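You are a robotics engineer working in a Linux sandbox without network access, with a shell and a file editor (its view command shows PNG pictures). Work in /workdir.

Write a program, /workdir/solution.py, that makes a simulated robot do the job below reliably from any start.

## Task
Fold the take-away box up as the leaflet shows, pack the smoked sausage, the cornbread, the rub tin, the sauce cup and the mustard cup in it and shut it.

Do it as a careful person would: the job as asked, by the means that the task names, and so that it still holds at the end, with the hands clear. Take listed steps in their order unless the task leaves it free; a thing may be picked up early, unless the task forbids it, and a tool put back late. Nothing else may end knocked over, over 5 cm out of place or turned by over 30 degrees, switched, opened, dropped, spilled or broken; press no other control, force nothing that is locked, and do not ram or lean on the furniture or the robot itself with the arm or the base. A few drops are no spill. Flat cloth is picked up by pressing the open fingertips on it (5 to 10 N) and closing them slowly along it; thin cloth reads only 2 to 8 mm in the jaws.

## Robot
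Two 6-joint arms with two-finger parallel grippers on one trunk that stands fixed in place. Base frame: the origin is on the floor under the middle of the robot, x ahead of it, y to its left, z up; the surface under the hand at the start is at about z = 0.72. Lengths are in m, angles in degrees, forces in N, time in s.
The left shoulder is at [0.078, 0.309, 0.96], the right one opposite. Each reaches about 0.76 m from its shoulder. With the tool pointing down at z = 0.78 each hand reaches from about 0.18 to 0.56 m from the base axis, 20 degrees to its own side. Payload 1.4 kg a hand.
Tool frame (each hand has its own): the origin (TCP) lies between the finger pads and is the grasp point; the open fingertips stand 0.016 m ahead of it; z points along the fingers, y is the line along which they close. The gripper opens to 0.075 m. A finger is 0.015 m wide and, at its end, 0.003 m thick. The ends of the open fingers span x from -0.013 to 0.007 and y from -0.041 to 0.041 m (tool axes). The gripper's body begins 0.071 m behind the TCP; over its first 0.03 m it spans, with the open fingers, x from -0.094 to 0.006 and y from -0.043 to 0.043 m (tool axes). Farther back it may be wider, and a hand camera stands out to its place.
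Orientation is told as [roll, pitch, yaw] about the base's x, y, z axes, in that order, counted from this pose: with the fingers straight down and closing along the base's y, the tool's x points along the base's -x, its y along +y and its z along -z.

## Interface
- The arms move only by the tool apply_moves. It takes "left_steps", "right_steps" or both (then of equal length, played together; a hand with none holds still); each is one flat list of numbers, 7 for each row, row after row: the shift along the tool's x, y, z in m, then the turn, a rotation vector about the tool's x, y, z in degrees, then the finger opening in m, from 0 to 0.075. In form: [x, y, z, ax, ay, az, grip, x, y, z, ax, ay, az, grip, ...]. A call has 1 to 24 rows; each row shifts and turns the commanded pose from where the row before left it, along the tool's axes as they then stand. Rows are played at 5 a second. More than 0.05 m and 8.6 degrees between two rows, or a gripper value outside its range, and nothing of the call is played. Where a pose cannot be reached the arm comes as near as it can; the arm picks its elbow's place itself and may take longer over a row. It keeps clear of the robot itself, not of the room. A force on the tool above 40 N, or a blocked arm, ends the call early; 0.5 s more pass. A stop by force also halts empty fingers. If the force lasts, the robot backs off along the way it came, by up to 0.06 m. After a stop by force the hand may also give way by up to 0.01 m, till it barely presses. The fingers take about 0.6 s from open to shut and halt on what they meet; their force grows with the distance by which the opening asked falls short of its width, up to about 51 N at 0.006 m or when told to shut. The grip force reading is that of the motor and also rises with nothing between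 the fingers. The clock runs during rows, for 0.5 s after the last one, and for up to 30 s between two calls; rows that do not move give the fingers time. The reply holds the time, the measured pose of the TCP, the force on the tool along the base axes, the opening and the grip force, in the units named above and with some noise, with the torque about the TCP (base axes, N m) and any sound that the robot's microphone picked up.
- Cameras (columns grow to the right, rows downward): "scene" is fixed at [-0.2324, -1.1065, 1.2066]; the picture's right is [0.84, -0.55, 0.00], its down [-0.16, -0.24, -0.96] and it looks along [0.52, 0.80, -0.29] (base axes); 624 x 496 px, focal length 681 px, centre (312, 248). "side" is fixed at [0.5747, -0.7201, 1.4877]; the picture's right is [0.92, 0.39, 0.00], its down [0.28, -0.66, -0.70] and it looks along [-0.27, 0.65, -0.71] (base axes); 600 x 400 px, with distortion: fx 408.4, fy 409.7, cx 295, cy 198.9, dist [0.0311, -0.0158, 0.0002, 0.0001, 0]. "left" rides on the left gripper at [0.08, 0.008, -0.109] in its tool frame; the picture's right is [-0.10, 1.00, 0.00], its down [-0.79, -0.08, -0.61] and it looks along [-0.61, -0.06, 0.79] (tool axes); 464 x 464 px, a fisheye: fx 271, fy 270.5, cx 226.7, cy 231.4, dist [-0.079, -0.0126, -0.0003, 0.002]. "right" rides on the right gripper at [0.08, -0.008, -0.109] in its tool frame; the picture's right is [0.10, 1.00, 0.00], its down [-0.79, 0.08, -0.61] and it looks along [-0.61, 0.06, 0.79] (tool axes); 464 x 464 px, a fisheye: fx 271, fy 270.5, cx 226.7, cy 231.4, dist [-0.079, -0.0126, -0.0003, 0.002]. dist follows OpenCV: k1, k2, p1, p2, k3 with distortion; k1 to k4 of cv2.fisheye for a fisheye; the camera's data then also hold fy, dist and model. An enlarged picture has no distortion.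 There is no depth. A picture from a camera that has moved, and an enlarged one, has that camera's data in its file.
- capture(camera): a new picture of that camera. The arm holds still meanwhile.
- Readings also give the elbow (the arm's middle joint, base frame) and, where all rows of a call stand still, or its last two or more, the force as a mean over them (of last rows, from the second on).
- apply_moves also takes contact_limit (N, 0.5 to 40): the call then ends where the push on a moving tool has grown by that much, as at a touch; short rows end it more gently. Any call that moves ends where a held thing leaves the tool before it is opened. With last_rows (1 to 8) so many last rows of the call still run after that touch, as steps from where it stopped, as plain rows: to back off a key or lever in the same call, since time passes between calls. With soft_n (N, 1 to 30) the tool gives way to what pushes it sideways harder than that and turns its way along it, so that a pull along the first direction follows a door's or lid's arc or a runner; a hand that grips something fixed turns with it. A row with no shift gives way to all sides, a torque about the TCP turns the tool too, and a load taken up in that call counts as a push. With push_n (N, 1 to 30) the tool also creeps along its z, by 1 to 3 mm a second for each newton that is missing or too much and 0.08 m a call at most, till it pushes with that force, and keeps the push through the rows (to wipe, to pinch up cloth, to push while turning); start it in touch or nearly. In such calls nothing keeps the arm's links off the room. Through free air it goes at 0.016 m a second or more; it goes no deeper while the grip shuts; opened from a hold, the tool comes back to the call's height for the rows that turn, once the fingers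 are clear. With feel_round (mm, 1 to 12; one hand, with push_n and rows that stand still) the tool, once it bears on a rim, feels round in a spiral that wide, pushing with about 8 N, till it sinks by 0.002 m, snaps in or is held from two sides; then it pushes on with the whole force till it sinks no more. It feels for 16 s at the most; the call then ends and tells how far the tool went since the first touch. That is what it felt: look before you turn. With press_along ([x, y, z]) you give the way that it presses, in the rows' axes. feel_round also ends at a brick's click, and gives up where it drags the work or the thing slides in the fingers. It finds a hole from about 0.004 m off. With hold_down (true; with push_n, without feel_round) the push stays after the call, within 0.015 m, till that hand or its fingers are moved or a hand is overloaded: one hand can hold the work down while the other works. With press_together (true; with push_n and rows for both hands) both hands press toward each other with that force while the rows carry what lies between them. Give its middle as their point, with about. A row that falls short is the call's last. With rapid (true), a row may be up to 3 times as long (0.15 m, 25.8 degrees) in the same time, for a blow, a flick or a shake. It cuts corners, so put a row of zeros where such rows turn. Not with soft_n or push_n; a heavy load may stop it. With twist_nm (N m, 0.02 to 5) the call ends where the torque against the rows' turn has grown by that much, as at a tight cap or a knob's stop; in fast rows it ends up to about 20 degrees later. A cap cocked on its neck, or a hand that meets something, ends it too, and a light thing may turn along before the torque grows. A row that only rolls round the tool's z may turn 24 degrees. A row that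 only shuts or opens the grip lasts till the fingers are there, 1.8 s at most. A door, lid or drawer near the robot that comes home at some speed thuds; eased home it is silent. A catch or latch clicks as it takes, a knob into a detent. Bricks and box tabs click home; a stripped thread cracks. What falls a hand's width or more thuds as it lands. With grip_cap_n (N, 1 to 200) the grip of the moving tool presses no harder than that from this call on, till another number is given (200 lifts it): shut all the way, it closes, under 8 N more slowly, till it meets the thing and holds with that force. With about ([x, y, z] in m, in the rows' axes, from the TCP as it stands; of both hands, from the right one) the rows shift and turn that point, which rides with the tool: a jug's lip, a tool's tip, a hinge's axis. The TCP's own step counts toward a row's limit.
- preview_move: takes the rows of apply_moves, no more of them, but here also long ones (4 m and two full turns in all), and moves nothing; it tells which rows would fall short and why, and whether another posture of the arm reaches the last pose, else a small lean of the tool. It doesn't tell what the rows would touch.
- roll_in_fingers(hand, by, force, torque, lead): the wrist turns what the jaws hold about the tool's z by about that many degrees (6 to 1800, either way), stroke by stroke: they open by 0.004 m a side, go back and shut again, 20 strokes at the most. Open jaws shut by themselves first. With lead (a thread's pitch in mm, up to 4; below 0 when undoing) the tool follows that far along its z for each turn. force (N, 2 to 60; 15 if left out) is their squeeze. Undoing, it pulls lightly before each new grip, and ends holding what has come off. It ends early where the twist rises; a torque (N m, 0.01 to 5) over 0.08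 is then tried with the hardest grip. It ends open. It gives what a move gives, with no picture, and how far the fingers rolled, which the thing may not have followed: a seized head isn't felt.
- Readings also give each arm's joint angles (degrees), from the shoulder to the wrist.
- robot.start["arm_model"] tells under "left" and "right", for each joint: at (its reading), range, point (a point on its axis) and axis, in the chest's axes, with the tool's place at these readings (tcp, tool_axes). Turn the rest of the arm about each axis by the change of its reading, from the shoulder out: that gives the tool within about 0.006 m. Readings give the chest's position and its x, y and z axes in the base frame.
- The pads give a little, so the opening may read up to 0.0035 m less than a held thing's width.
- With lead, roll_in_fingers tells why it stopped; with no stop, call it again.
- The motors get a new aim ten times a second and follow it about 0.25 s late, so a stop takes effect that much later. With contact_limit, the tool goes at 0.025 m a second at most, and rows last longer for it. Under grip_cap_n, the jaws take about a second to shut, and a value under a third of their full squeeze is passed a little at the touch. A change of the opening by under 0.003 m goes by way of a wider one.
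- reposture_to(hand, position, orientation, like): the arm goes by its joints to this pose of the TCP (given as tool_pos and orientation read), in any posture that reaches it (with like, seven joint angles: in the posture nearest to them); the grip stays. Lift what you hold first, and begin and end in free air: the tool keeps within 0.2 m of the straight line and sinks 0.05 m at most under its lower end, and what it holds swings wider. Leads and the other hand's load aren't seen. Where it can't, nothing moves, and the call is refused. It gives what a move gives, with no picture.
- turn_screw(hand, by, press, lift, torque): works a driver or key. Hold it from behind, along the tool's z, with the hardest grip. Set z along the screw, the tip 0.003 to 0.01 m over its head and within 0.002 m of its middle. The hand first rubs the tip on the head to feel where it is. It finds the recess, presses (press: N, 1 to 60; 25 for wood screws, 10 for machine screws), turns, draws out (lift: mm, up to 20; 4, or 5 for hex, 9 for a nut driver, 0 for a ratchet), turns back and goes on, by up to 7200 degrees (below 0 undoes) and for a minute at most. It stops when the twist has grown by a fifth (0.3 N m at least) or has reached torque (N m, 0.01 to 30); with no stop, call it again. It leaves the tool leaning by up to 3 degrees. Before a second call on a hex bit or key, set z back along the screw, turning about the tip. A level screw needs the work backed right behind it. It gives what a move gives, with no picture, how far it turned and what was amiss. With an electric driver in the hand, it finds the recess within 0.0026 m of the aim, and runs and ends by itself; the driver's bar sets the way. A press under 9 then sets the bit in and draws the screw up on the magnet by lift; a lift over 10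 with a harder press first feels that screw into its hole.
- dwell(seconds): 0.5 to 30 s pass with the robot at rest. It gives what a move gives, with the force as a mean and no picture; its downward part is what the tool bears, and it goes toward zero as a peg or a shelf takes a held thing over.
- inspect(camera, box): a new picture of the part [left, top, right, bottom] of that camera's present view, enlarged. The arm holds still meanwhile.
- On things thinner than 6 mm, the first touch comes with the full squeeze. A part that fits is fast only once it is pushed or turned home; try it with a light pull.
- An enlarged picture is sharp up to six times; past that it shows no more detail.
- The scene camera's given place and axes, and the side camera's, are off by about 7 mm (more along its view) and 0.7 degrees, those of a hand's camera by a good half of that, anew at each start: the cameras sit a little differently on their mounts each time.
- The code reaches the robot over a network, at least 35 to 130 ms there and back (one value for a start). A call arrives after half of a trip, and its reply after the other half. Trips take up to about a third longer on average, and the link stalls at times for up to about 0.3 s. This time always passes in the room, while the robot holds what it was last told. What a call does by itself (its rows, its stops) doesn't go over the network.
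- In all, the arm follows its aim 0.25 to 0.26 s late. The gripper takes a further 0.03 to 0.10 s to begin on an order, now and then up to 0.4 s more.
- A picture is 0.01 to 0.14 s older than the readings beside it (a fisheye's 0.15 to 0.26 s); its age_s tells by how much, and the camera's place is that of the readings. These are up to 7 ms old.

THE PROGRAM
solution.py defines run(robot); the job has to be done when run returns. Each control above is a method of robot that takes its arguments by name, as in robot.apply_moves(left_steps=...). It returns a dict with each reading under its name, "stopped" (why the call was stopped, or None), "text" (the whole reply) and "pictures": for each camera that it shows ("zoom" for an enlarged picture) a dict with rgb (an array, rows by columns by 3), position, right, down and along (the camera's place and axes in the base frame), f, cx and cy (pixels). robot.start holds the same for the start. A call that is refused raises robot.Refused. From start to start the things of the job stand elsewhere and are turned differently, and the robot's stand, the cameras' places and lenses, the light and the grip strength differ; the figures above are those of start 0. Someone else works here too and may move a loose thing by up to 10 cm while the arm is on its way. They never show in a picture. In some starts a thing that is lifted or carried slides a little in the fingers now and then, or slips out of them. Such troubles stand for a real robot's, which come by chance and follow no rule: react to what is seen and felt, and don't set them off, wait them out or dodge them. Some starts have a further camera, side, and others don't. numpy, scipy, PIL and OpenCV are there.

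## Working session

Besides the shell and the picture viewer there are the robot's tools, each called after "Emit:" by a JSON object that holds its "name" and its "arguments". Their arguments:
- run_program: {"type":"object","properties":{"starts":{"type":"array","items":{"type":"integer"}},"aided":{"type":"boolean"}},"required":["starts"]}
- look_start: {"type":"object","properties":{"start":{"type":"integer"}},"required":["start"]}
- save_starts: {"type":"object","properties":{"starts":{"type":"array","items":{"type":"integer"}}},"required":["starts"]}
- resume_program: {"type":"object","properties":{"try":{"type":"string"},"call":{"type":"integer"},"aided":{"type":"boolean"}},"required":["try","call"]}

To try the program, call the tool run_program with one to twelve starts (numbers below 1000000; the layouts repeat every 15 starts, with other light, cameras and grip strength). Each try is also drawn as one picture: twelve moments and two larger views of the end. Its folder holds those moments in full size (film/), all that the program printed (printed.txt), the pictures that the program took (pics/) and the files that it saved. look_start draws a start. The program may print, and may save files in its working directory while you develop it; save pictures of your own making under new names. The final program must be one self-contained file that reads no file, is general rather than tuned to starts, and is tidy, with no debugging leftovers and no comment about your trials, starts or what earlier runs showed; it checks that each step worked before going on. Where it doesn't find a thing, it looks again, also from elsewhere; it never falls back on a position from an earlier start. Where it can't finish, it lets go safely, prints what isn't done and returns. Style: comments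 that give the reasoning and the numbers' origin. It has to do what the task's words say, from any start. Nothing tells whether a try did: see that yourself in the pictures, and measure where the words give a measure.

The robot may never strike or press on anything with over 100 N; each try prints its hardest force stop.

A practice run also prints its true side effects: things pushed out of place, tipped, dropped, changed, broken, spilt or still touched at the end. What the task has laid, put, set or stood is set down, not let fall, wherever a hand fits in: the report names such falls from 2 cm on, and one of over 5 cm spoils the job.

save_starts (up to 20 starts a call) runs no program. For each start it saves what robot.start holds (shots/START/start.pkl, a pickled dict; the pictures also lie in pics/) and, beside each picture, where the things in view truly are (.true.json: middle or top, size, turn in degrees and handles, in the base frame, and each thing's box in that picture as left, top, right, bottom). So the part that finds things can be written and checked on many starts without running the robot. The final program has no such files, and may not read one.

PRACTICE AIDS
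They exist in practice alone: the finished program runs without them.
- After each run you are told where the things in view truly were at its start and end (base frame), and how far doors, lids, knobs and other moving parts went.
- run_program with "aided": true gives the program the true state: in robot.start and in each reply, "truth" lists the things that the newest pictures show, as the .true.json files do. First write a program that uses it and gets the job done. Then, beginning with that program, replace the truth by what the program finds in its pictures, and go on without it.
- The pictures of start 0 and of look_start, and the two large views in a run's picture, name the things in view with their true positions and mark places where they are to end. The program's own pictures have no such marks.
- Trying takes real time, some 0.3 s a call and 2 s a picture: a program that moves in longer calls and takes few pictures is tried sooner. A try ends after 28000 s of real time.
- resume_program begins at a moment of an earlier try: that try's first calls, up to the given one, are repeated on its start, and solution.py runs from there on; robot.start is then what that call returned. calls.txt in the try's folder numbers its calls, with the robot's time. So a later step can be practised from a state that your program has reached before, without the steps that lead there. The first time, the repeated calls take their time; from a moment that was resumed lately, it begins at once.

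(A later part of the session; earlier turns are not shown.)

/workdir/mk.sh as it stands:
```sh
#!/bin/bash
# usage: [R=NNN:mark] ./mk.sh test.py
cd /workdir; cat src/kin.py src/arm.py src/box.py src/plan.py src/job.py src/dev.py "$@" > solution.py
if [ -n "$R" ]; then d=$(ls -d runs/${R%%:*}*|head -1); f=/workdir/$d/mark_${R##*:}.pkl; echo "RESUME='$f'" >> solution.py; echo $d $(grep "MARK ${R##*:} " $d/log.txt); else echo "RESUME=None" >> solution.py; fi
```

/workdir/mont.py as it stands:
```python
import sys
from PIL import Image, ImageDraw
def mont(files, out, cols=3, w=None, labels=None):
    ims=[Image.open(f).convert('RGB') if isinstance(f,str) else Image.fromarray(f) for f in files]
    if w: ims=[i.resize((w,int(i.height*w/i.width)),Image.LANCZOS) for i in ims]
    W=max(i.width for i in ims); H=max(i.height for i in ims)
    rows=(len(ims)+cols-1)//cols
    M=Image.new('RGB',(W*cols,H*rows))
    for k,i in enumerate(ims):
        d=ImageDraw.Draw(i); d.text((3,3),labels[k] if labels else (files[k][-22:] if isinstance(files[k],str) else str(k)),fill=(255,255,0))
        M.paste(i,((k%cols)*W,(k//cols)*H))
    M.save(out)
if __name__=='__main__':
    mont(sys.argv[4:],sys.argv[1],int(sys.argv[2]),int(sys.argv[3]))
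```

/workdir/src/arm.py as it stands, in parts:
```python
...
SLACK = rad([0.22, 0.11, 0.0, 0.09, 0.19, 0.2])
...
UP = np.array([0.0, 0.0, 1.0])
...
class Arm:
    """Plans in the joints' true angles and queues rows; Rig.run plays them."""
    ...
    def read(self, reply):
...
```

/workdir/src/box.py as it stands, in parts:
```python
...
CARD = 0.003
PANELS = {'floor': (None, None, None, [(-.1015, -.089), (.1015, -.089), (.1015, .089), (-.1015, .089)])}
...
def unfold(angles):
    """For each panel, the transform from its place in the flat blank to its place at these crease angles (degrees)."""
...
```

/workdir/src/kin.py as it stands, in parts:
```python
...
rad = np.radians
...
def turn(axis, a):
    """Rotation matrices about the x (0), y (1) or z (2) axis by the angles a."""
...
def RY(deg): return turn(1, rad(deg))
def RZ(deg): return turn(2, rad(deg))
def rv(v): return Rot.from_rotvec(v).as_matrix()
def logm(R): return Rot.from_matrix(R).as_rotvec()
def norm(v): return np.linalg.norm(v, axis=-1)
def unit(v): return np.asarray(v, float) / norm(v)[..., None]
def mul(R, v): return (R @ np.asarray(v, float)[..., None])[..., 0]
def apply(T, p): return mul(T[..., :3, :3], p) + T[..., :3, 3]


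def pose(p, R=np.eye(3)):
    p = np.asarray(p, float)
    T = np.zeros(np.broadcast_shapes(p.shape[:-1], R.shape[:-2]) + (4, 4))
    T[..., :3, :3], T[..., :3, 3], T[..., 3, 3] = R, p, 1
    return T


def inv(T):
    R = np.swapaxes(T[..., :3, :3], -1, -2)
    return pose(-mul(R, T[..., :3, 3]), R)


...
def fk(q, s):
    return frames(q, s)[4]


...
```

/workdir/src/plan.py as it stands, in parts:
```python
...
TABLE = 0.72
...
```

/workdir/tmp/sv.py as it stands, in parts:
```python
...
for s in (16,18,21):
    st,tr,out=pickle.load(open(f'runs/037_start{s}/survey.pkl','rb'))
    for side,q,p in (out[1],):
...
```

View /workdir/tmp/a.png

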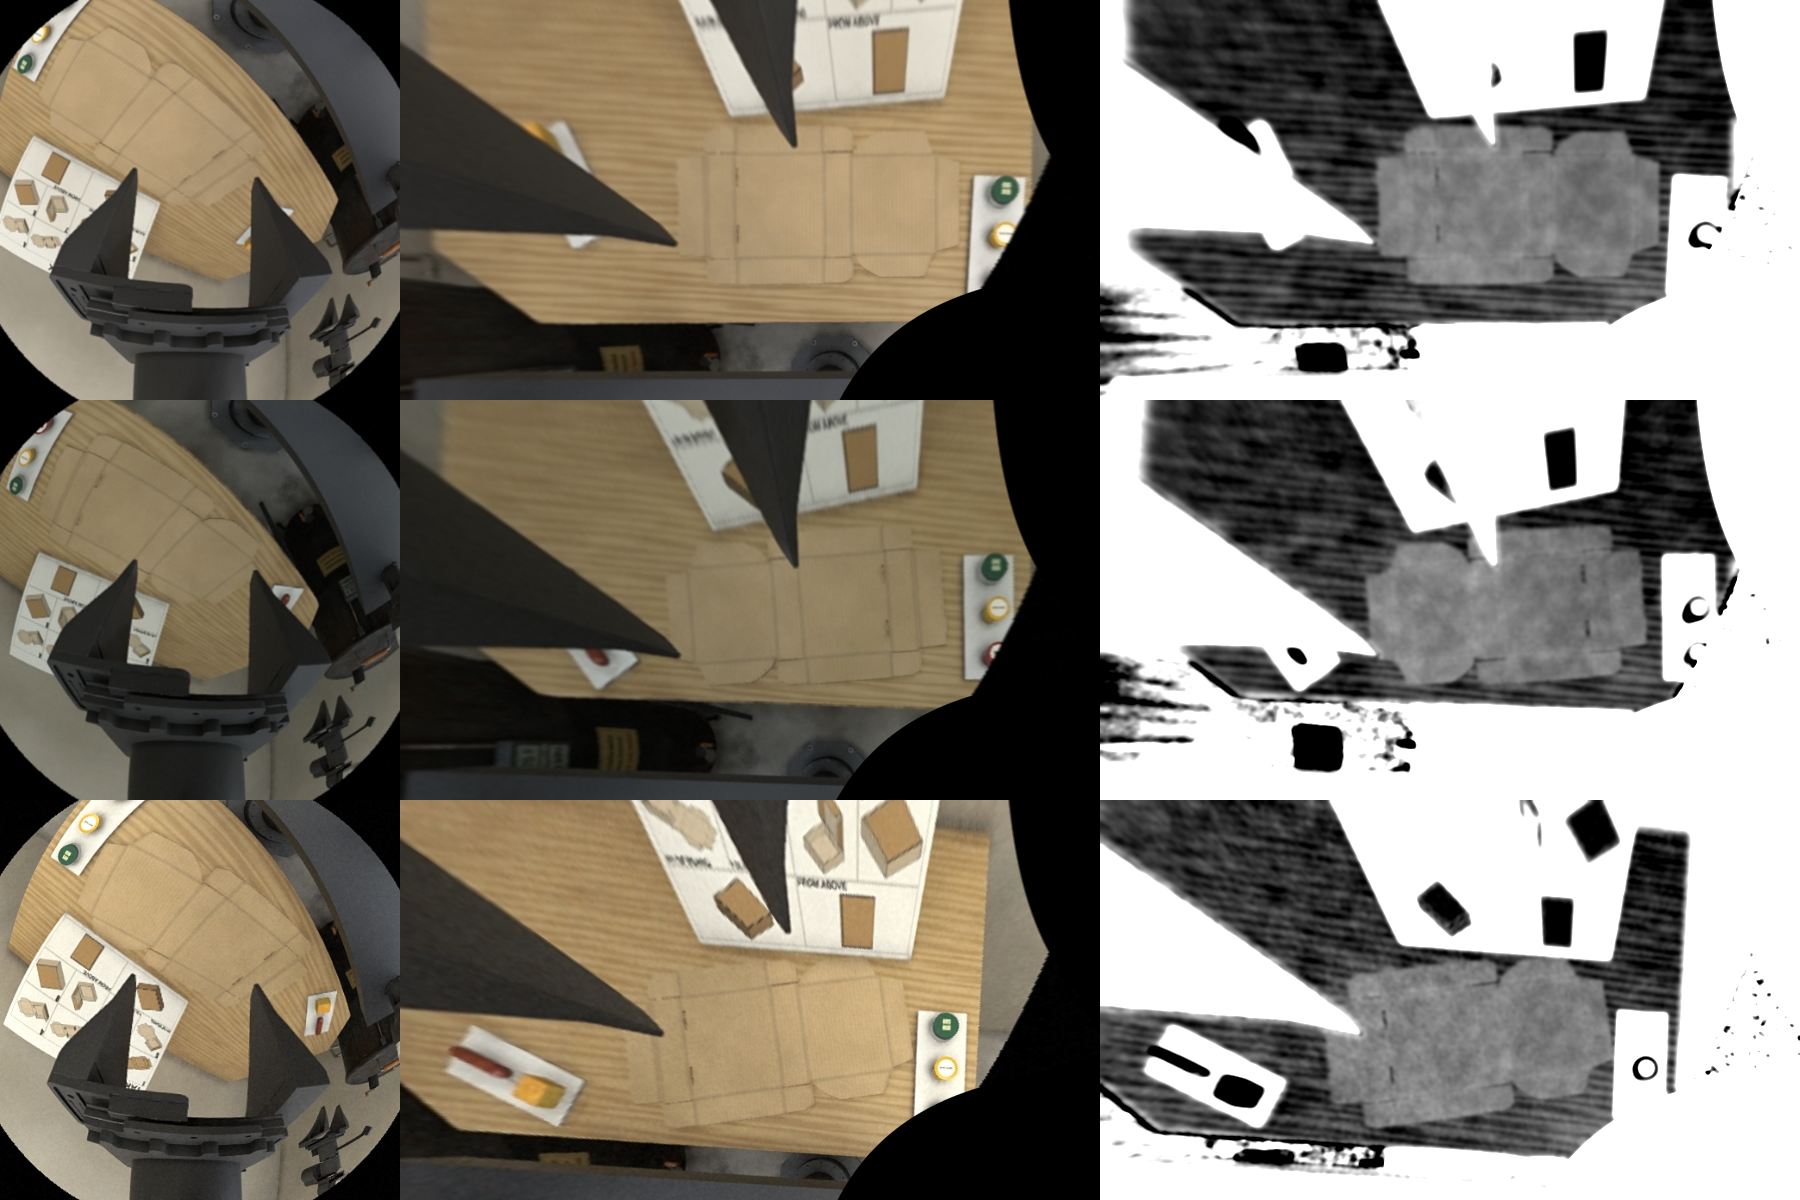

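```bash
cd /workdir; cat > src/cam.py <<'E'


# ---------------------------------------------------------------- pictures

# The hand cameras' nominal mounts, and the silhouette of a finger as they see it (tool axes, y from the pad outward).
MOUNTS = {s: pose([0.08, -0.0077 * s, -0.1096], RZ(-5.58 * s) @ RY(-37.73) @ RZ(90)) for s in (1, -1)}
FINGER = np.array([[-.0381, 0, -.03], [-.0066, 0, .016], [.0066, 0, .016], [.0066, .0027, .016], [.007, .00716, -.0113], [.007, .02117, -.045]])


class View:
    """A hand camera's fisheye picture, with the camera's pose T."""

    def __init__(self, picture, T):
        self.T, self.k = T, np.array([1, *picture['dist']])[::-1]
        self.f, self.c = np.array([picture['f'], picture['fy']]), np.array([picture['cx'], picture['cy']])
        self.rgb = np.asarray(picture['rgb'], np.float32) + 1
        red, green, blue = cv2.split(cv2.GaussianBlur(self.rgb, (0, 0), 0.7))
        # Blue over red is blind to shade: about 0.55 on the wood, 0.06 more on the card, 0.9 or more on greys and whites.
        self.pale, self.light = blue / red, np.log(self.rgb.mean(-1))
        warm = (self.pale < 0.78) & (self.pale > 0.36) & (red > 45) & (green > 0.68 * red) & (green < red)
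        self.warm = cv2.erode(cv2.morphologyEx(np.uint8(warm), cv2.MORPH_CLOSE, np.ones((3, 3))), np.ones((4, 4))).astype(np.float32)

    def pix(self, X):
        d = (X - self.T[:3, 3]) @ self.T[:3, :3]
        r = norm(d[..., :2]) + 1e-12
        t = np.arctan2(r, d[..., 2])
        return d[..., :2] * (t * np.polyval(self.k, np.minimum(t, 1.25) ** 2) / r)[..., None] * self.f + self.c

    def ray(self, uv):
        m = (uv - self.c) / self.f
        t = r = norm(m) + 1e-12
        for _ in range(12):
            t = r / np.polyval(self.k, np.minimum(t, 1.25) ** 2)
        return np.concatenate([m * (np.sin(t) / r)[..., None], np.cos(t)[..., None]], -1) @ self.T[:3, :3].T

    def hit(self, uv, z):
        d = self.ray(uv)
        return self.T[:3, 3] + d * (z - self.T[2, 3]) / np.minimum(d[..., 2:], -1e-3)

    def sample(self, X, *images):
        uv = np.float32(self.pix(X)).reshape(len(X), -1, 2)
        return [cv2.remap(image, uv[..., 0], uv[..., 1], cv2.INTER_LINEAR).reshape(X.shape[:-1] + image.shape[2:]) for image in images]


def moved(T, d):
    return pose(T[:3, 3] + d[:3], rv(d[3:]) @ T[:3, :3])


def offset(T, U):
    return np.r_[U[:3, 3] - T[:3, 3], logm(U[:3, :3] @ T[:3, :3].T)]


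def slope(f, x, h=1e-6):
    y = f(x)
    return np.array([f(x + h * e) - y for e in np.eye(len(x))]).T / h


def pieces(a, b, length, trim=0.0):
    """A line cut into short pieces: their middles and spans."""
    a, b = np.asarray(a, float), np.asarray(b, float)
    a, b = a + trim * unit(b - a), b - trim * unit(b - a)
    n = max(1, round(norm(b - a) / length))
    return [(a + (b - a) * (i + 0.5) / n, (b - a) / n) for i in range(n)]


def align(view, middles, spans, across, respond, reaches, prior):
    """Moves the view till model lines lie on what `respond` finds beside them, searching less and less far.
    prior is the covariance of the view's shift and turn; returns the one after, and which pieces fit."""
    start, d, information = view.T, np.zeros(6), np.linalg.inv(prior)
    for reach in reaches:
        o = np.arange(-reach - 0.006, reach + 0.0061, 0.0004)
        X = middles[:, None, None] + o[:, None, None] * across[:, None, None] + np.linspace(-0.5, 0.5, 7)[:, None] * spans[:, None, None]
        response = respond(X) * (np.abs(o) <= reach)
        k = (response * np.exp(-0.5 * (o / reach) ** 2)).argmax(1)
        found = response[np.arange(len(k)), k] > 1
        seen = middles + o[k, None] * across - view.T[:3, 3]
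        rays = seen @ view.T[:3, :3]
        sigma = 0.00015 + 0.0012 * norm(seen)

        def miss(d):
            T = moved(start, d)
            return found * (unit(np.cross(spans, rays @ T[:3, :3].T)) * (middles - T[:3, 3])).sum(1) / sigma

        for _ in range(6):
            r, J = miss(d), slope(miss, d)
            w = 1 / (1 + (r / np.maximum(1.5, reach / 3 / sigma)) ** 2)
            H = information + J.T @ (w[:, None] * J)
            d = d - np.linalg.solve(H, information @ d + J.T @ (w * r))
        view.T = moved(start, d)
    return np.linalg.inv(H), found & (np.abs(miss(d)) < 2)


def find_mount(picture, s, width):
    """Where the camera sits on the hand, from the open fingers against the bright table."""
    view = View(picture, MOUNTS[s])
    line = [p for a, b in zip(FINGER, FINGER[1:]) for p in pieces(a, b, 0.009, 0.1 * norm(b - a))]
    middles, spans = np.moveaxis(line, 1, 0)
    middles += [0, width / 2, 0]
    middles, spans = np.r_[middles, middles * [1, -1, 1]], np.r_[spans, spans * [-1, 1, -1]]

    def respond(X):
        red = view.sample(X, view.rgb[..., 0])[0].mean(-1)
        return smooth(red, 1.2, order=1) * (smooth(red, 1.2) < 175) / 6

    across = unit(np.cross(spans, middles - view.T[:3, 3]))
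    good = align(view, middles, spans, across, respond, (0.012, 0.008, 0.004, 0.002, 0.001), np.diag([0.004] * 3 + [0.005] * 3) ** 2)[1]
    return view.T, good.mean()
E
cat > src/see.py <<'E'


# ---------------------------------------------------------------- seeing the box

def outline():
    """Short pieces of the blank's cut edges and creases: panel, middle, span (card to its left), and whether a crease."""
    marks = []
    for name, (parent, point, out, corners) in PANELS.items():
        corners = np.c_[corners, np.full(len(corners), CARD / 2)]
        if np.cross(corners[1] - corners[0], corners[2] - corners[1])[2] < 0:
            corners = corners[::-1]
        for a, b in zip(corners, np.roll(corners, -1, 0)):
            crease = parent and max(abs(np.dot(p[:2] - point, out)) for p in (a, b)) < 1e-4
            # The three creases of the front wall's top run together, and the slots and tabs blur their neighbours.
            if norm(b - a) > 0.012 and not (crease and name in ('top', 'inner')):
                marks += [(name, m, s, bool(crease)) for m, s in pieces(a, b, 0.018, 0.003)
                          if not (name in ('front', 'inner') and 0.03 < abs(m[0]) < 0.08)]
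    return [np.array(column) for column in zip(*marks)]


MARK_PANEL, MARK_MIDDLE, MARK_SPAN, MARK_CREASE = outline()


def first_card(eye, X, places):
    """How far along the rays from the eye to the points X (at 1) they first meet a panel; 9 where none."""
    first = np.full(X.shape[:-1], 9.0)
    for name, T in places.items():
        e, d = apply(inv(T), eye), (X - eye) @ T[:3, :3]
        t = (CARD / 2 - e[2]) / (d[..., 2] + 1e-12)
        corners = np.array(PANELS[name][3])
        u, v = np.roll(corners, -1, 0) - corners, (e[:2] + t[..., None] * d[..., :2])[..., None, :] - corners
        side = u[:, 0] * v[..., 1] - u[:, 1] * v[..., 0]
        first = np.where(((side > 0).all(-1) | (side < 0).all(-1)) & (t > 0), np.minimum(first, t), first)
    return first


def marks_seen(eye, angles, panels):
    """The marks of these panels that show from the eye (box frame): cut edges against the table, and flat creases."""
    places = unfold(angles)
    use = np.isin(MARK_PANEL, panels)
    names, crease = MARK_PANEL[use], MARK_CREASE[use]
    T = np.array([places[name] for name in names])
    middles, spans, normals = apply(T, MARK_MIDDLE[use]), mul(T[:, :3, :3], MARK_SPAN[use]), T[:, :3, 2]
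    outward = unit(np.cross(spans, normals))
    across = unit(np.cross(spans, middles - eye))
    across = np.where(crease[:, None], outward, across * np.sign((across * outward).sum(1))[:, None])
    # Of the card's two faces, the one that sticks out farther makes the silhouette.
    middles = middles + CARD / 2 * normals * np.where(crease, 1, np.sign((across * normals).sum(1)))[:, None]
    inner, outer, beyond = first_card(eye, middles + np.multiply.outer([-0.005, 0.004, 0.008], across), places)
    flat = np.array([abs(angles.get(name, 0)) < 4 for name in names]) & (np.minimum(inner, outer) > 0.97)
    keep = np.where(crease, flat, (inner < 9) & (inner > 0.9) & (np.minimum(outer, beyond) == 9))
    return middles[keep], spans[keep], across[keep], crease[keep]


def match_box(view, angles, panels, prior, reaches):
    """Aligns a view, posed in the box's frame, to the box."""
    middles, spans, across, crease = marks_seen(view.T[:3, 3], angles, panels)
    clear = view.sample(middles[:, None], view.warm)[0][:, 0] > 0.5
    if clear.sum() < 8:
        return prior, 0, 0
    shown = view.sample(middles[:, None] + np.multiply.outer(across, [-reaches[0], 0, reaches[0]]).swapaxes(1, 2), view.warm)[0].max(1) > 0.5
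    middles, spans, across, crease = middles[shown], spans[shown], across[shown], crease[shown]

    def respond(X):
        pale, light, warm = (a.mean(-1) for a in view.sample(X, view.pale, view.light, view.warm))
        # A crease is a faint dark line 5 mm wide; anything much darker is a slit or a shadow.
        ridge = smooth(light, 4.5, order=2) * 20 / 0.008
        response = np.where(crease[:, None], ridge * (ridge < 10), -smooth(pale, 3.5, order=1) * 8.8 / 0.02)
        return response * (smooth(warm, 5) > 0.97)

    after, good = align(view, middles, spans, across, respond, reaches, prior)
    visible = view.sample(middles[:, None] + np.multiply.outer(across, [-0.004, 0.004]).swapaxes(1, 2), view.warm)[0].min(1) > 0.9
    return after, good.sum(), good.sum() / max(visible.sum(), 1)


def table_grid(step):
    x, y = np.meshgrid(np.arange(0.0, 0.95, step), np.arange(-0.7, 0.9, step), indexing='ij')
    return np.stack([x, y, np.full(x.shape, TABLE + CARD)], -1)


def spot_blank(view):
    """Likely poses of the flat blank, best first: where its outline runs along a rise in paleness, seen from above."""
    step, n = 0.005, 75
    grid = table_grid(step)
    pale, warm = view.sample(grid, view.pale, view.warm)
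    valid = cv2.erode(np.float32(warm > 0.99), np.ones((3, 3)))
    rise = [cv2.GaussianBlur(np.clip(g, -0.02, 0.02) * valid, (0, 0), 1.6) for g in np.gradient(pale)]
    middles, spans, _, crease = marks_seen(10 * UP, {}, list(PANELS))
    found = []
    for yaw in range(0, 360, 3):
        cells = tuple(np.rint(middles[~crease] @ RZ(yaw).T / step).astype(int).T[:2] + n)
        inward = np.cross(UP, spans[~crease]) @ RZ(yaw).T
        score = 0
        for k in (0, 1):
            kernel = np.zeros((2 * n + 1, 2 * n + 1), np.float32)
            kernel[cells] = inward[:, k]
            score = score + cv2.filter2D(rise[k], -1, kernel, borderType=cv2.BORDER_CONSTANT)
        found.append((score.max(), yaw, grid.reshape(-1, 3)[score.argmax()]))
    peaks = [f for i, f in enumerate(found) if f[0] >= max(found[(i + j) % len(found)][0] for j in range(-3, 4))]
    return [np.array([p[0], p[1], rad(yaw)]) for _, yaw, p in sorted(peaks, key=lambda f: -f[0])[:3]]


def box_pose(b):
    return pose([b[0], b[1], TABLE], turn(2, b[2]))


class Sight:
    """A Kalman filter over what the pictures tell: each arm's joint offsets, and the box's place and turn."""

    def __init__(self, arms):
        self.arms, self.mounts = arms, dict(MOUNTS)
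        self.x = np.zeros(15)
        self.P = np.diag(np.r_[np.tile(rad([1.2, 1.2, 1.2, 1.5, 1.5, 2.5]), 2), 0.05, 0.05, 0.15] ** 2)

    def joints(self, arm):
        return np.arange(6) + 6 * self.arms.index(arm)

    def camera(self, arm, qs, x=None):
        return fk(qs + (self.x if x is None else x)[self.joints(arm)], arm.s) @ self.mounts[arm.s]

    def loosen(self, shift, degrees):
        self.P[12:, 12:] += np.diag([shift, shift, rad(degrees)]) ** 2

    def weigh(self, arm, qs, picture, angles, panels, reaches, x=None):
        """What a picture makes of the state: (marks that fit, their share of those in view, new state, new covariance)."""
        x0 = self.x if x is None else x
        own = self.joints(arm)
        P = self.P.copy()
        # Play in the gears and sag leave about 0.1 degrees a joint unexplained, partly changing with the posture.
        P[own, own] += rad(0.06) ** 2
        relative = lambda x: inv(box_pose(x[12:])) @ self.camera(arm, qs, x)
        view = View(picture, relative(x0))
        J = slope(lambda x: offset(view.T, relative(x)), x0)
        noise = J[:, own] @ J[:, own].T * rad(0.1) ** 2 + np.diag([0.0004] * 3 + [0.0015] * 3) ** 2
        S = J @ P @ J.T + noise
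        after, count, share = match_box(view, angles, panels, S, reaches)
        x = x0
        for _ in range(3):
            J = slope(lambda x: offset(view.T, relative(x)), x)
            K = P @ J.T @ np.linalg.inv(J @ P @ J.T + noise)
            x = x0 + K @ (J @ (x - x0) - offset(view.T, relative(x)))
        return count, share, x, P - K @ (J @ P @ J.T + noise - after) @ K.T
E
cat > off.py <<'E'
import json, glob, pickle, sys, time
from PIL import Image
for _f in ('kin','arm','box','plan','cam','see'): exec(open('/workdir/src/%s.py'%_f).read())
np.set_printoptions(precision=4, suppress=True, linewidth=200)
def load(f):
    p=json.load(open(f[:-4]+'.json')); p['rgb']=np.array(Image.open(f).convert('RGB')); return p
from mont import mont
def log(*a): print(*a)
E
sed -i '1,2c import cv2\nimport numpy as np\nfrom scipy.ndimage import gaussian_filter1d as smooth\nfrom scipy.spatial.transform import Rotation as Rot' src/kin.py
sed -i 's#src/plan.py src/job.py#src/plan.py src/cam.py src/see.py src/job.py#' mk.sh
cat > tmp/s1.py <<'E'
import sys; sys.path.insert(0,'/workdir')
from off import *
print(MOUNTS[1][:3,:3].T, len(MARK_PANEL))
for f in sorted(glob.glob('runs/037_start*/survey.pkl')):
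    st,tr,out=pickle.load(open(f,'rb')); arms=(Arm(st,'left'),Arm(st,'right')); by={a.side:a for a in arms}; S=Sight(arms)
    b=tr['box']; tb=np.array([*b['centre'][:2],rad(b['yaw'])]); print(f,tb)
    for side,q,p in out:
        a=by[side]; M,g=find_mount(p,a.s,.075); S.mounts[a.s]=M; t=time.time()
        c=spot_blank(View(p,S.camera(a,q))); t1=time.time()-t; o=[]
        for b in c:
            n,sh,x,P=S.weigh(a,q,p,{},list(PANELS),(.02,.012,.007,.004,.002),np.r_[S.x[:12],b]); e=x[12:]-tb; e[2]=(e[2]+np.pi)%(2*np.pi)-np.pi
            o.append('%d %.2f (%.0f %.0f %.0f)'%(n,sh,e[0]*1e3,e[1]*1e3,np.degrees(e[2])))
        print(' ',side[0],'%.2f'%g,(offset(MOUNTS[a.s],M)*1e3).round(1),*o,'%.1f %.1f'%(t1,time.time()-t))
E
python tmp/s1.py
```

```text
[[ 0.0972  0.9953  0.    ]
 [-0.7872  0.0769 -0.6119]
 [-0.609   0.0595  0.7909]] 292
runs/037_start16/survey.pkl [ 0.479  -0.01   -3.1416]
  l 0.92 [-5.3  2.5  3.8 -3.5  3.1  1.6] 35 0.74 (-18 -16 -0) 31 0.56 (-35 -120 179) 20 0.26 (-181 65 89) 1.0 1.2
  r 1.00 [ 0.4 -0.7  1.8 -6.4 -1.3  4.2] 144 0.92 (0 -6 -0) 66 0.43 (15 -253 -172) 4 0.03 (-113 -83 135) 0.9 1.2
  l 1.00 [-5.2  2.5  3.9 -2.2  3.2  0.9] 96 0.71 (-13 -13 -2) 44 0.29 (-9 -217 -178) 40 0.36 (27 42 -94) 0.9 1.2
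  r 1.00 [ 0.3 -0.8  1.9 -7.1 -2.   3.1] 111 0.95 (7 4 -1) 38 0.37 (31 -192 -179) 33 0.33 (-263 -156 90) 0.9 1.2
runs/037_start18/survey.pkl [ 0.501  -0.132   0.1222]
  l 1.00 [ 2.4  1.3 -1.2 -1.5  2.6  1.9] 37 0.53 (-0 98 -9) 14 0.11 (54 535 142) 22 0.38 (-41 176 178) 1.0 1.2
  r 1.00 [-2.8  0.4 -2.6 -1.1 -1.7 -0.8] 131 0.86 (1 -2 -2) 55 0.36 (-3 237 172) 36 0.40 (-91 -75 90) 1.0 1.2
  l 1.00 [ 2.5  1.4 -0.7  0.9  1.6  0.6] 125 0.85 (-10 -13 -1) 33 0.23 (0 149 -179) 21 0.21 (-184 -67 -95) 1.0 1.2
  r 1.00 [-3.   0.3 -2.8 -1.7  0.2 -1.5] 93 0.91 (11 -2 -1) 61 0.58 (-4 139 180) 33 0.38 (-81 -41 88) 1.0 1.2
runs/037_start19/survey.pkl [ 0.339   0.024  -2.9147]
  l 1.00 [-6.7 -2.8  2.1  2.7 -0.3 -0.5] 29 0.91 (-15 -17 -2) 27 0.77 (-242 49 87) 26 0.70 (21 -146 175) 0.9 1.1
  r 1.00 [ 1.2  1.3 -3.  -1.1 -1.1 -2.7] 126 0.89 (3 -3 -1) 20 0.19 (51 364 128) 19 0.20 (209 585 -46) 1.0 1.2
  l 1.00 [-6.4 -2.9  1.9  3.  -1.8 -1.9] 115 0.86 (7 -6 -2) 50 0.35 (57 -204 177) 31 0.33 (-169 -24 89) 1.0 1.2
  r 1.00 [ 1.4  1.5 -3.2  1.2 -2.6 -3.2] 20 0.22 (294 -710 79) 18 0.19 (412 -695 -105) 79 0.95 (7 8 -1) 0.9 1.1
runs/037_start20/survey.pkl [ 0.45   -0.016  -3.0543]
  l 0.83 [ 7.3  0.2 -3.2  3.7  3.1 -0.7] 20 0.41 (292 869 -91) 27 0.61 (3 -1 1) 17 0.37 (114 849 82) 0.9 1.1
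  r 1.00 [ 0.5  1.2  3.9 -0.9 -2.8  0.6] 143 0.91 (-4 -5 0) 67 0.43 (40 -235 -173) 20 0.27 (443 -43 -71) 0.9 1.1
  l 1.00 [ 7.3  0.1 -2.8  4.8  2.9 -2.4] 46 0.30 (-3 -217 -176) 77 0.52 (-15 -11 -1) 20 0.26 (130 -659 -153) 0.9 1.2
  r 1.00 [ 0.4  1.2  4.  -0.7 -3.5  0.8] 110 0.96 (4 -4 -2) 37 0.36 (42 -201 -179) 45 0.48 (-194 -295 90) 0.9 1.1
runs/037_start21/survey.pkl [ 0.408   0.085  -2.9322]
  l 1.00 [ 5.   1.9  2.3 -5.1 -0.1  3.1] 53 0.90 (18 10 3) 13 0.12 (151 853 -60) 12 0.12 (70 760 117) 0.9 1.2
  r 1.00 [ 2.7  0.3  4.6 -0.3  2.   0.5] 140 0.93 (14 -15 -3) 55 0.39 (46 -259 -174) 8 0.62 (195 595 -46) 1.0 1.2
  l 1.00 [ 4.8  2.3  2.3 -1.6  0.6  3.9] 125 0.82 (5 -5 0) 46 0.31 (60 -203 -178) 20 0.25 (164 -548 -92) 0.9 1.2
  r 1.00 [ 2.7  0.1  4.9 -1.2  1.3 -0.8] 74 0.90 (38 -8 -4) 26 0.41 (101 -138 174) 21 0.34 (145 -226 89) 1.0 1.2
runs/037_start22/survey.pkl [ 0.418  -0.008  -3.1241]
  l 1.00 [-1.7 -2.   5.7  0.7  3.3 -0.7] 27 0.73 (-68 -142 178) 25 0.66 (-268 83 87) 28 0.93 (-49 -25 -2) 1.0 1.2
  r 1.00 [ 2.5  0.6  1.5 -2.4 -0.2 -1.1] 138 0.88 (1 -8 -1) 67 0.44 (-17 -259 -175) 15 0.21 (30 518 -36) 1.0 1.3
  l 1.00 [-1.6 -2.1  5.3  0.8  3.6 -1.9] 125 0.82 (-12 -20 -4) 61 0.41 (-19 -219 176) 31 0.28 (-189 15 87) 1.0 1.3
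  r 1.00 [ 2.4  0.4  1.2 -2.4  1.6 -2. ] 93 0.85 (7 10 -0) 28 0.30 (26 -189 -177) 43 0.47 (-259 -264 90) 0.9 1.1
```

```bash
cd /workdir
cat > tmp/s2.py <<'E'
import sys; sys.path.insert(0,'/workdir')
from off import *
ims=[];ALL={}
for f in sorted(glob.glob('runs/037_start*/survey.pkl')):
    st,tr,out=pickle.load(open(f,'rb')); arms=(Arm(st,'left'),Arm(st,'right')); by={a.side:a for a in arms}; S=Sight(arms)
    b=tr['box']; tb=np.array([*b['centre'][:2],rad(b['yaw'])])
    shots=[(by[s],q,p) for s,q,p in out]+[(a,a.qs,st['pictures'][a.side]) for a in arms]
    for a in arms: S.mounts[a.s]=max((find_mount(p,a.s,.075) for b,q,p in shots if b is a),key=lambda m:m[1])[0]
    a,q,p=shots[1]; S.x[12:]=spot_blank(View(p,S.camera(a,q)))[0]; o=[]
    for a,q,p in [shots[i] for i in (1,2,3,0,4,5)]:
        n,sh,x,P=max((S.weigh(a,q,p,{},list(PANELS),r) for r in ((.035,.025,.018,.012,.007,.004,.002),(.02,.012,.007,.004,.002))),key=lambda r:r[0]); o.append('%d %.2f'%(n,sh))
        if n>25 and sh>.75: S.x,S.P=x,P
    e=S.x[12:]-tb; e[2]=(e[2]+np.pi)%(2*np.pi)-np.pi
    print(f[5:16],*o,'|',(e*[1e3,1e3,57]).round(1),np.degrees(S.x[:12]).round(1),np.degrees(np.sqrt(np.diag(S.P))[:6]).round(1))
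    G=table_grid(.005); V=[View(p,S.camera(a,q)) for a,q,p in shots]; ALL[f]=(V,S.x,tr)
    warm=0;white=0
    for v in V:
        lvl=np.median(v.rgb[...,0][v.warm>0]); w=np.float32((v.pale>.8)&(v.rgb.min(-1)>.85*lvl))
        a,b=v.sample(G,v.warm,w); warm=warm+a; white=white+b
    ims.append(cv2.resize(np.uint8(np.stack([warm,white,white],-1).clip(0,3)*85)[::-1,::-1],None,fx=1.8,fy=1.8))
mont(ims,'tmp/a.png',3)
E
python tmp/s2.py
```

```text
037_start16 144 0.92 95 0.70 110 0.95 36 0.77 35 0.39 126 0.93 | [-1.7  1.3  0.8] [-1.2  1.1  0.1  2.2 -1.5  1.6  0.   0.4 -1.5  1.6 -0.5 -1. ] [0.8 0.8 0.9 0.6 0.4 0.6]
037_start18 131 0.86 125 0.85 94 0.92 83 0.92 78 0.74 32 0.33 | [-1.7 -1.9 -0.3] [-2.7  0.  -0.9  1.7 -4.8 -0.1 -0.6 -1.   0.6  0.3 -0.6 -1.7] [0.3 0.3 0.4 0.2 0.1 0.2]
037_start19 126 0.89 115 0.86 80 0.95 28 0.90 129 0.94 120 0.90 | [ 4.3  1.  -0.1] [-0.8 -1.1  1.1 -1.3 -0.7  1.7 -0.3  0.5 -1.7 -0.2 -1.5 -0.6] [0.2 0.3 0.4 0.2 0.1 0.2]
037_start20 143 0.91 77 0.52 107 0.94 6 0.20 80 0.61 132 0.90 | [-6.1 -5.  -0.4] [ 0.   0.   0.   0.   0.   0.  -0.  -0.5 -0.2  2.2  0.   0.2] [1.2 1.2 1.2 1.5 1.5 2.5]
037_start21 140 0.93 126 0.82 74 0.91 47 0.89 118 0.86 130 0.92 | [-2.8  9.1  1.5] [-0.8 -2.5  2.4 -1.1  0.4 -1.9  2.3  1.3 -2.6  1.1  1.4 -3.6] [0.2 0.3 0.3 0.2 0.1 0.2]
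037_start22 138 0.88 124 0.84 91 0.82 27 0.93 131 0.88 50 0.45 | [3.3 1.7 0.8] [-1.5 -0.6  0.5  0.1 -0.9  4.2 -0.2  1.5 -3.1  1.4 -1.5 -1. ] [0.2 0.3 0.4 0.2 0.1 0.2]
```

View /workdir/tmp/a.png

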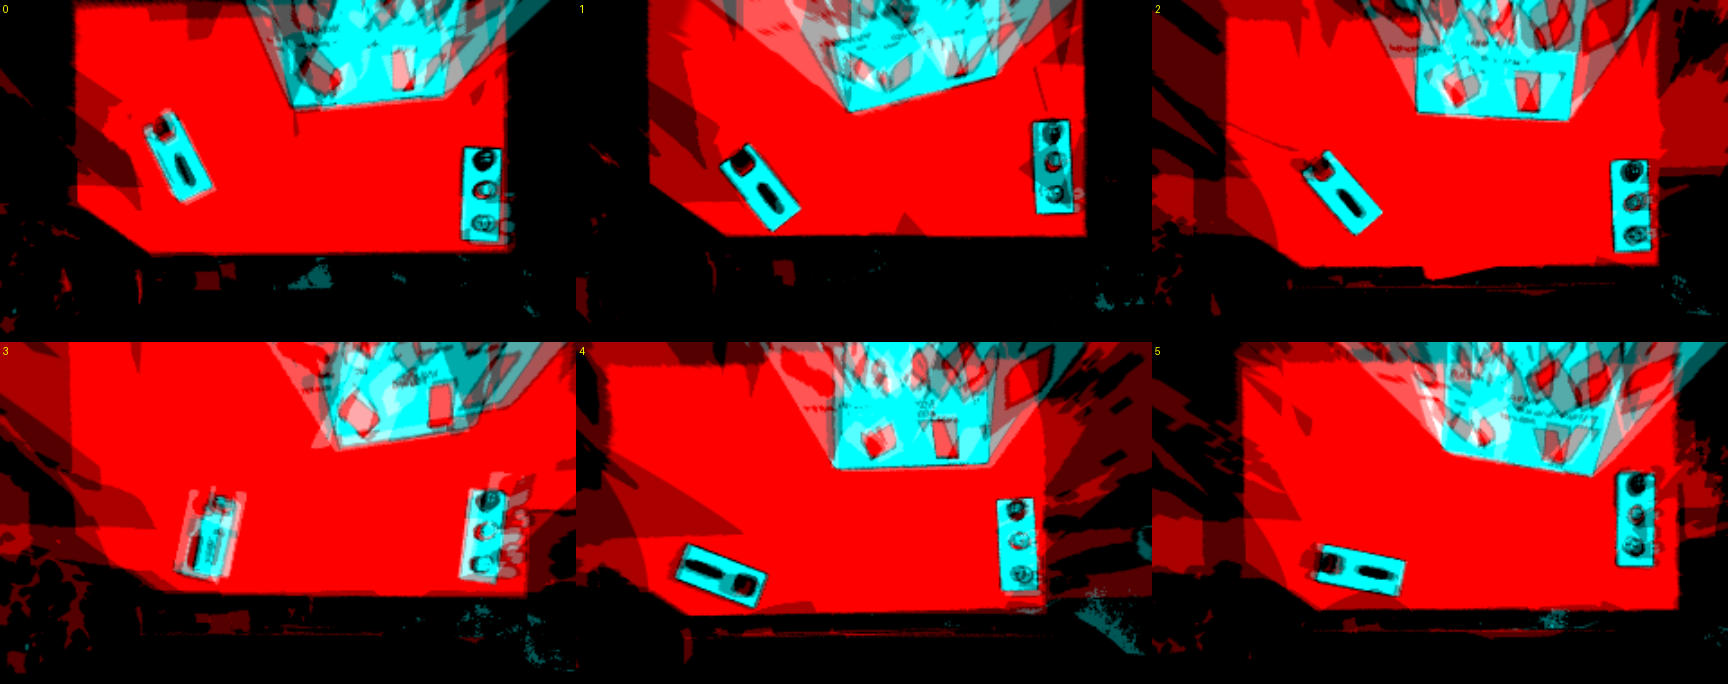

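```bash
cd /workdir; cat > tmp/s3.py <<'E'
import sys; sys.path.insert(0,'/workdir')
from off import *
ims=[]
for s in (16,20):
    st,tr,out=pickle.load(open(f'runs/037_start{s}/survey.pkl','rb')); arms=(Arm(st,'left'),Arm(st,'right')); S=Sight(arms); a=arms[0]
    b=tr['box']; S.x[12:]=[*b['centre'][:2],rad(b['yaw'])]; _,q,p=out[2]; S.mounts[-1]=find_mount(p,-1,.075)[0]
    n,sh,x,P=S.weigh(a,q,p,{},list(PANELS),(.035,.025,.018,.012,.007,.004,.002)); v=View(p,inv(box_pose(x[12:]))@S.camera(a,q,x))
    xs,ys=np.meshgrid(np.arange(-.19,.19,.001),np.arange(-.24,.4,.001),indexing='ij'); G=np.stack([xs,ys,0*xs+.003],-1)
    rgb,pale,warm=v.sample(G,v.rgb,v.pale,v.warm); print(n,sh,np.percentile(pale[warm>.9],[5,25,50,75,95]))
    im=np.uint8(np.clip((rgb-np.median(rgb,(0,1)))*4+140,0,255)); im2=np.uint8(np.clip(128+(pale-np.median(pale))*1500,0,255))[...,None].repeat(3,-1)
    for m in MARK_MIDDLE: cv2.circle(im2,(int((m[1]+.24)*1e3),int((m[0]+.19)*1e3)),1,(255,0,0),-1)
    ims+=[im,im2]
mont(ims,'tmp/a.png',2)
E
python tmp/s3.py
```

```text
96 0.7111111111111111 [0.602  0.6311 0.6605 0.6685 0.6776]
78 0.5234899328859061 [0.5589 0.5908 0.615  0.6221 0.6398]
```

View /workdir/tmp/a.png

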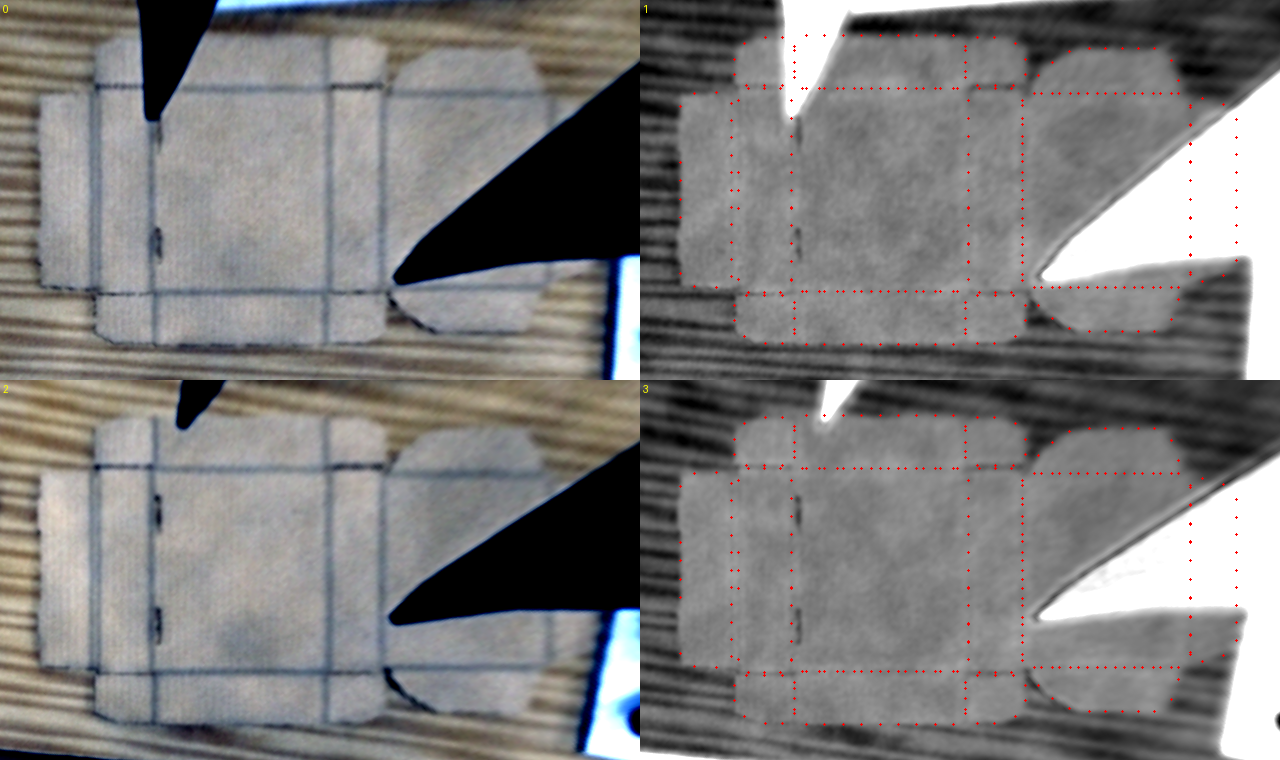

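```bash
cd /workdir; python - <<'E'
s=open('src/see.py').read()
s=s.replace("""    # Of the card's two faces, the one that sticks out farther makes the silhouette.
    middles = middles + CARD / 2 * normals * np.where(crease, 1, np.sign((across * normals).sum(1)))[:, None]""","""    # A cut face looks as brown as the wood, so the paleness ends with the face that is turned to the eye.
    middles = middles + CARD / 2 * normals * np.sign(((eye - middles) * normals).sum(1))[:, None]""")
s=s.replace("20 / 0.008","20 / 0.005").replace("ridge < 10","ridge < 16").replace("8.8 / 0.02","8.8 / 0.014")
open('src/see.py','w').write(s)
E
python tmp/s2.py | cut -c1-100
cat > tmp/s4.py <<'E'
import sys; sys.path.insert(0,'/workdir')
from off import *
for s,tb in ((5,[.45,-.016,rad(-175)]),(7,[.418,-.008,rad(-179)])):
    st,out=pickle.load(open(f'runs/007_start{s}/cal.pkl','rb')); arms=(Arm(st,'left'),Arm(st,'right')); by={a.side:a for a in arms}; S=Sight(arms); S.x[12:]=tb
    S.P[12:,12:]*=.01
    for a in arms: S.mounts[a.s]=max((find_mount(o[4],a.s,.075) for o in [o for o in out if o[0]==a.side][:4]),key=lambda m:m[1])[0]
    R={a:[] for a in arms}
    for side,q,qc,T,p in out:
        a=by[side]; q=np.array(q); qs=q-SLACK*np.clip((qc-q)/rad(.4),-1,1)
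        n,sh,x,P=S.weigh(a,qs,p,{},list(PANELS),(.02,.012,.007,.004,.002) if len(R[a])<3 else (.007,.004,.002))
        tip=lambda x:inv(box_pose(x[12:]))@fk(qs+x[S.joints(a)],a.s)
        R[a].append([n,sh,*offset(tip(S.x),tip(x))*([1e3]*3+[57]*3)])
        if n>15 and sh>.6: S.x,S.P=x,P
    for a in arms:
        r=np.array(R[a]); print(s,a.side,np.degrees(S.x[S.joints(a)]).round(1),'n',np.percentile(r[:,0],[0,20,50]),'share',np.percentile(r[:,1],[0,20,50]).round(2),'innov',r[4:,2:].std(0).round(2),np.abs(r[4:,2:]).max(0).round(1))
    print(S.x[12:]-tb)
E
python tmp/s4.py
```

```text
037_start16 155 0.99 124 0.91 116 0.99 42 0.95 54 0.61 132 0.97 | [-6.7  8.7  1.6] [-1.6 -0.8  1.5  
037_start18 149 0.99 143 0.97 100 0.98 92 1.01 103 0.97 53 0.55 | [-3.2 -2.8 -0.4] [-2.4 -0.  -0.7  
037_start19 138 0.97 131 0.98 83 0.98 29 0.94 136 0.99 128 0.96 | [3.8 1.7 0. ] [-0.8 -1.3  1.4 -1.4
037_start20 150 0.96 121 0.81 114 0.98 36 0.90 114 0.86 135 0.92 | [-15.6   9.    1.4] [-1.  -2.1  2
037_start21 146 0.97 142 0.92 77 0.95 51 0.96 126 0.91 132 0.93 | [-3.4  8.9  1.4] [-0.4 -2.6  2.5 -
037_start22 154 0.98 141 0.95 108 0.96 29 1.00 142 0.95 76 0.68 | [2.4 2.7 1. ] [-1.5 -0.9  1.  -0.1
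5 left [-1.3 -0.   0.7  2.5 -0.6 -0.7] n [15.  86.6 96.5] share [0.13 0.78 0.88] innov [0.61 0.38 0.33 0.06 0.1  0.06] [1.4 0.9 1.  0.2 0.2 0.1]
5 right [ 0.4  0.2 -0.1  1.7  0.1  0. ] n [47.  79.8 96. ] share [0.83 0.88 0.9 ] innov [0.49 0.51 0.54 0.06 0.09 0.08] [1.2 1.  1.6 0.2 0.2 0.2]
[-0.0096  0.0028  0.0075]
7 left [-0.9 -0.4  0.9 -0.6 -0.9  3.9] n [ 80.   91.8 101.5] share [0.69 0.8  0.9 ] innov [0.47 0.31 0.51 0.07 0.1  0.04] [1.3 0.8 1.7 0.1 0.2 0.1]
7 right [-0.8 -0.  -0.2  0.1 -1.1 -1.4] n [48.  79.6 88. ] share [0.82 0.91 0.95] innov [0.62 0.46 0.57 0.07 0.09 0.09] [1.5 1.1 1.3 0.2 0.2 0.2]
[0.0017 0.0001 0.0122]
```

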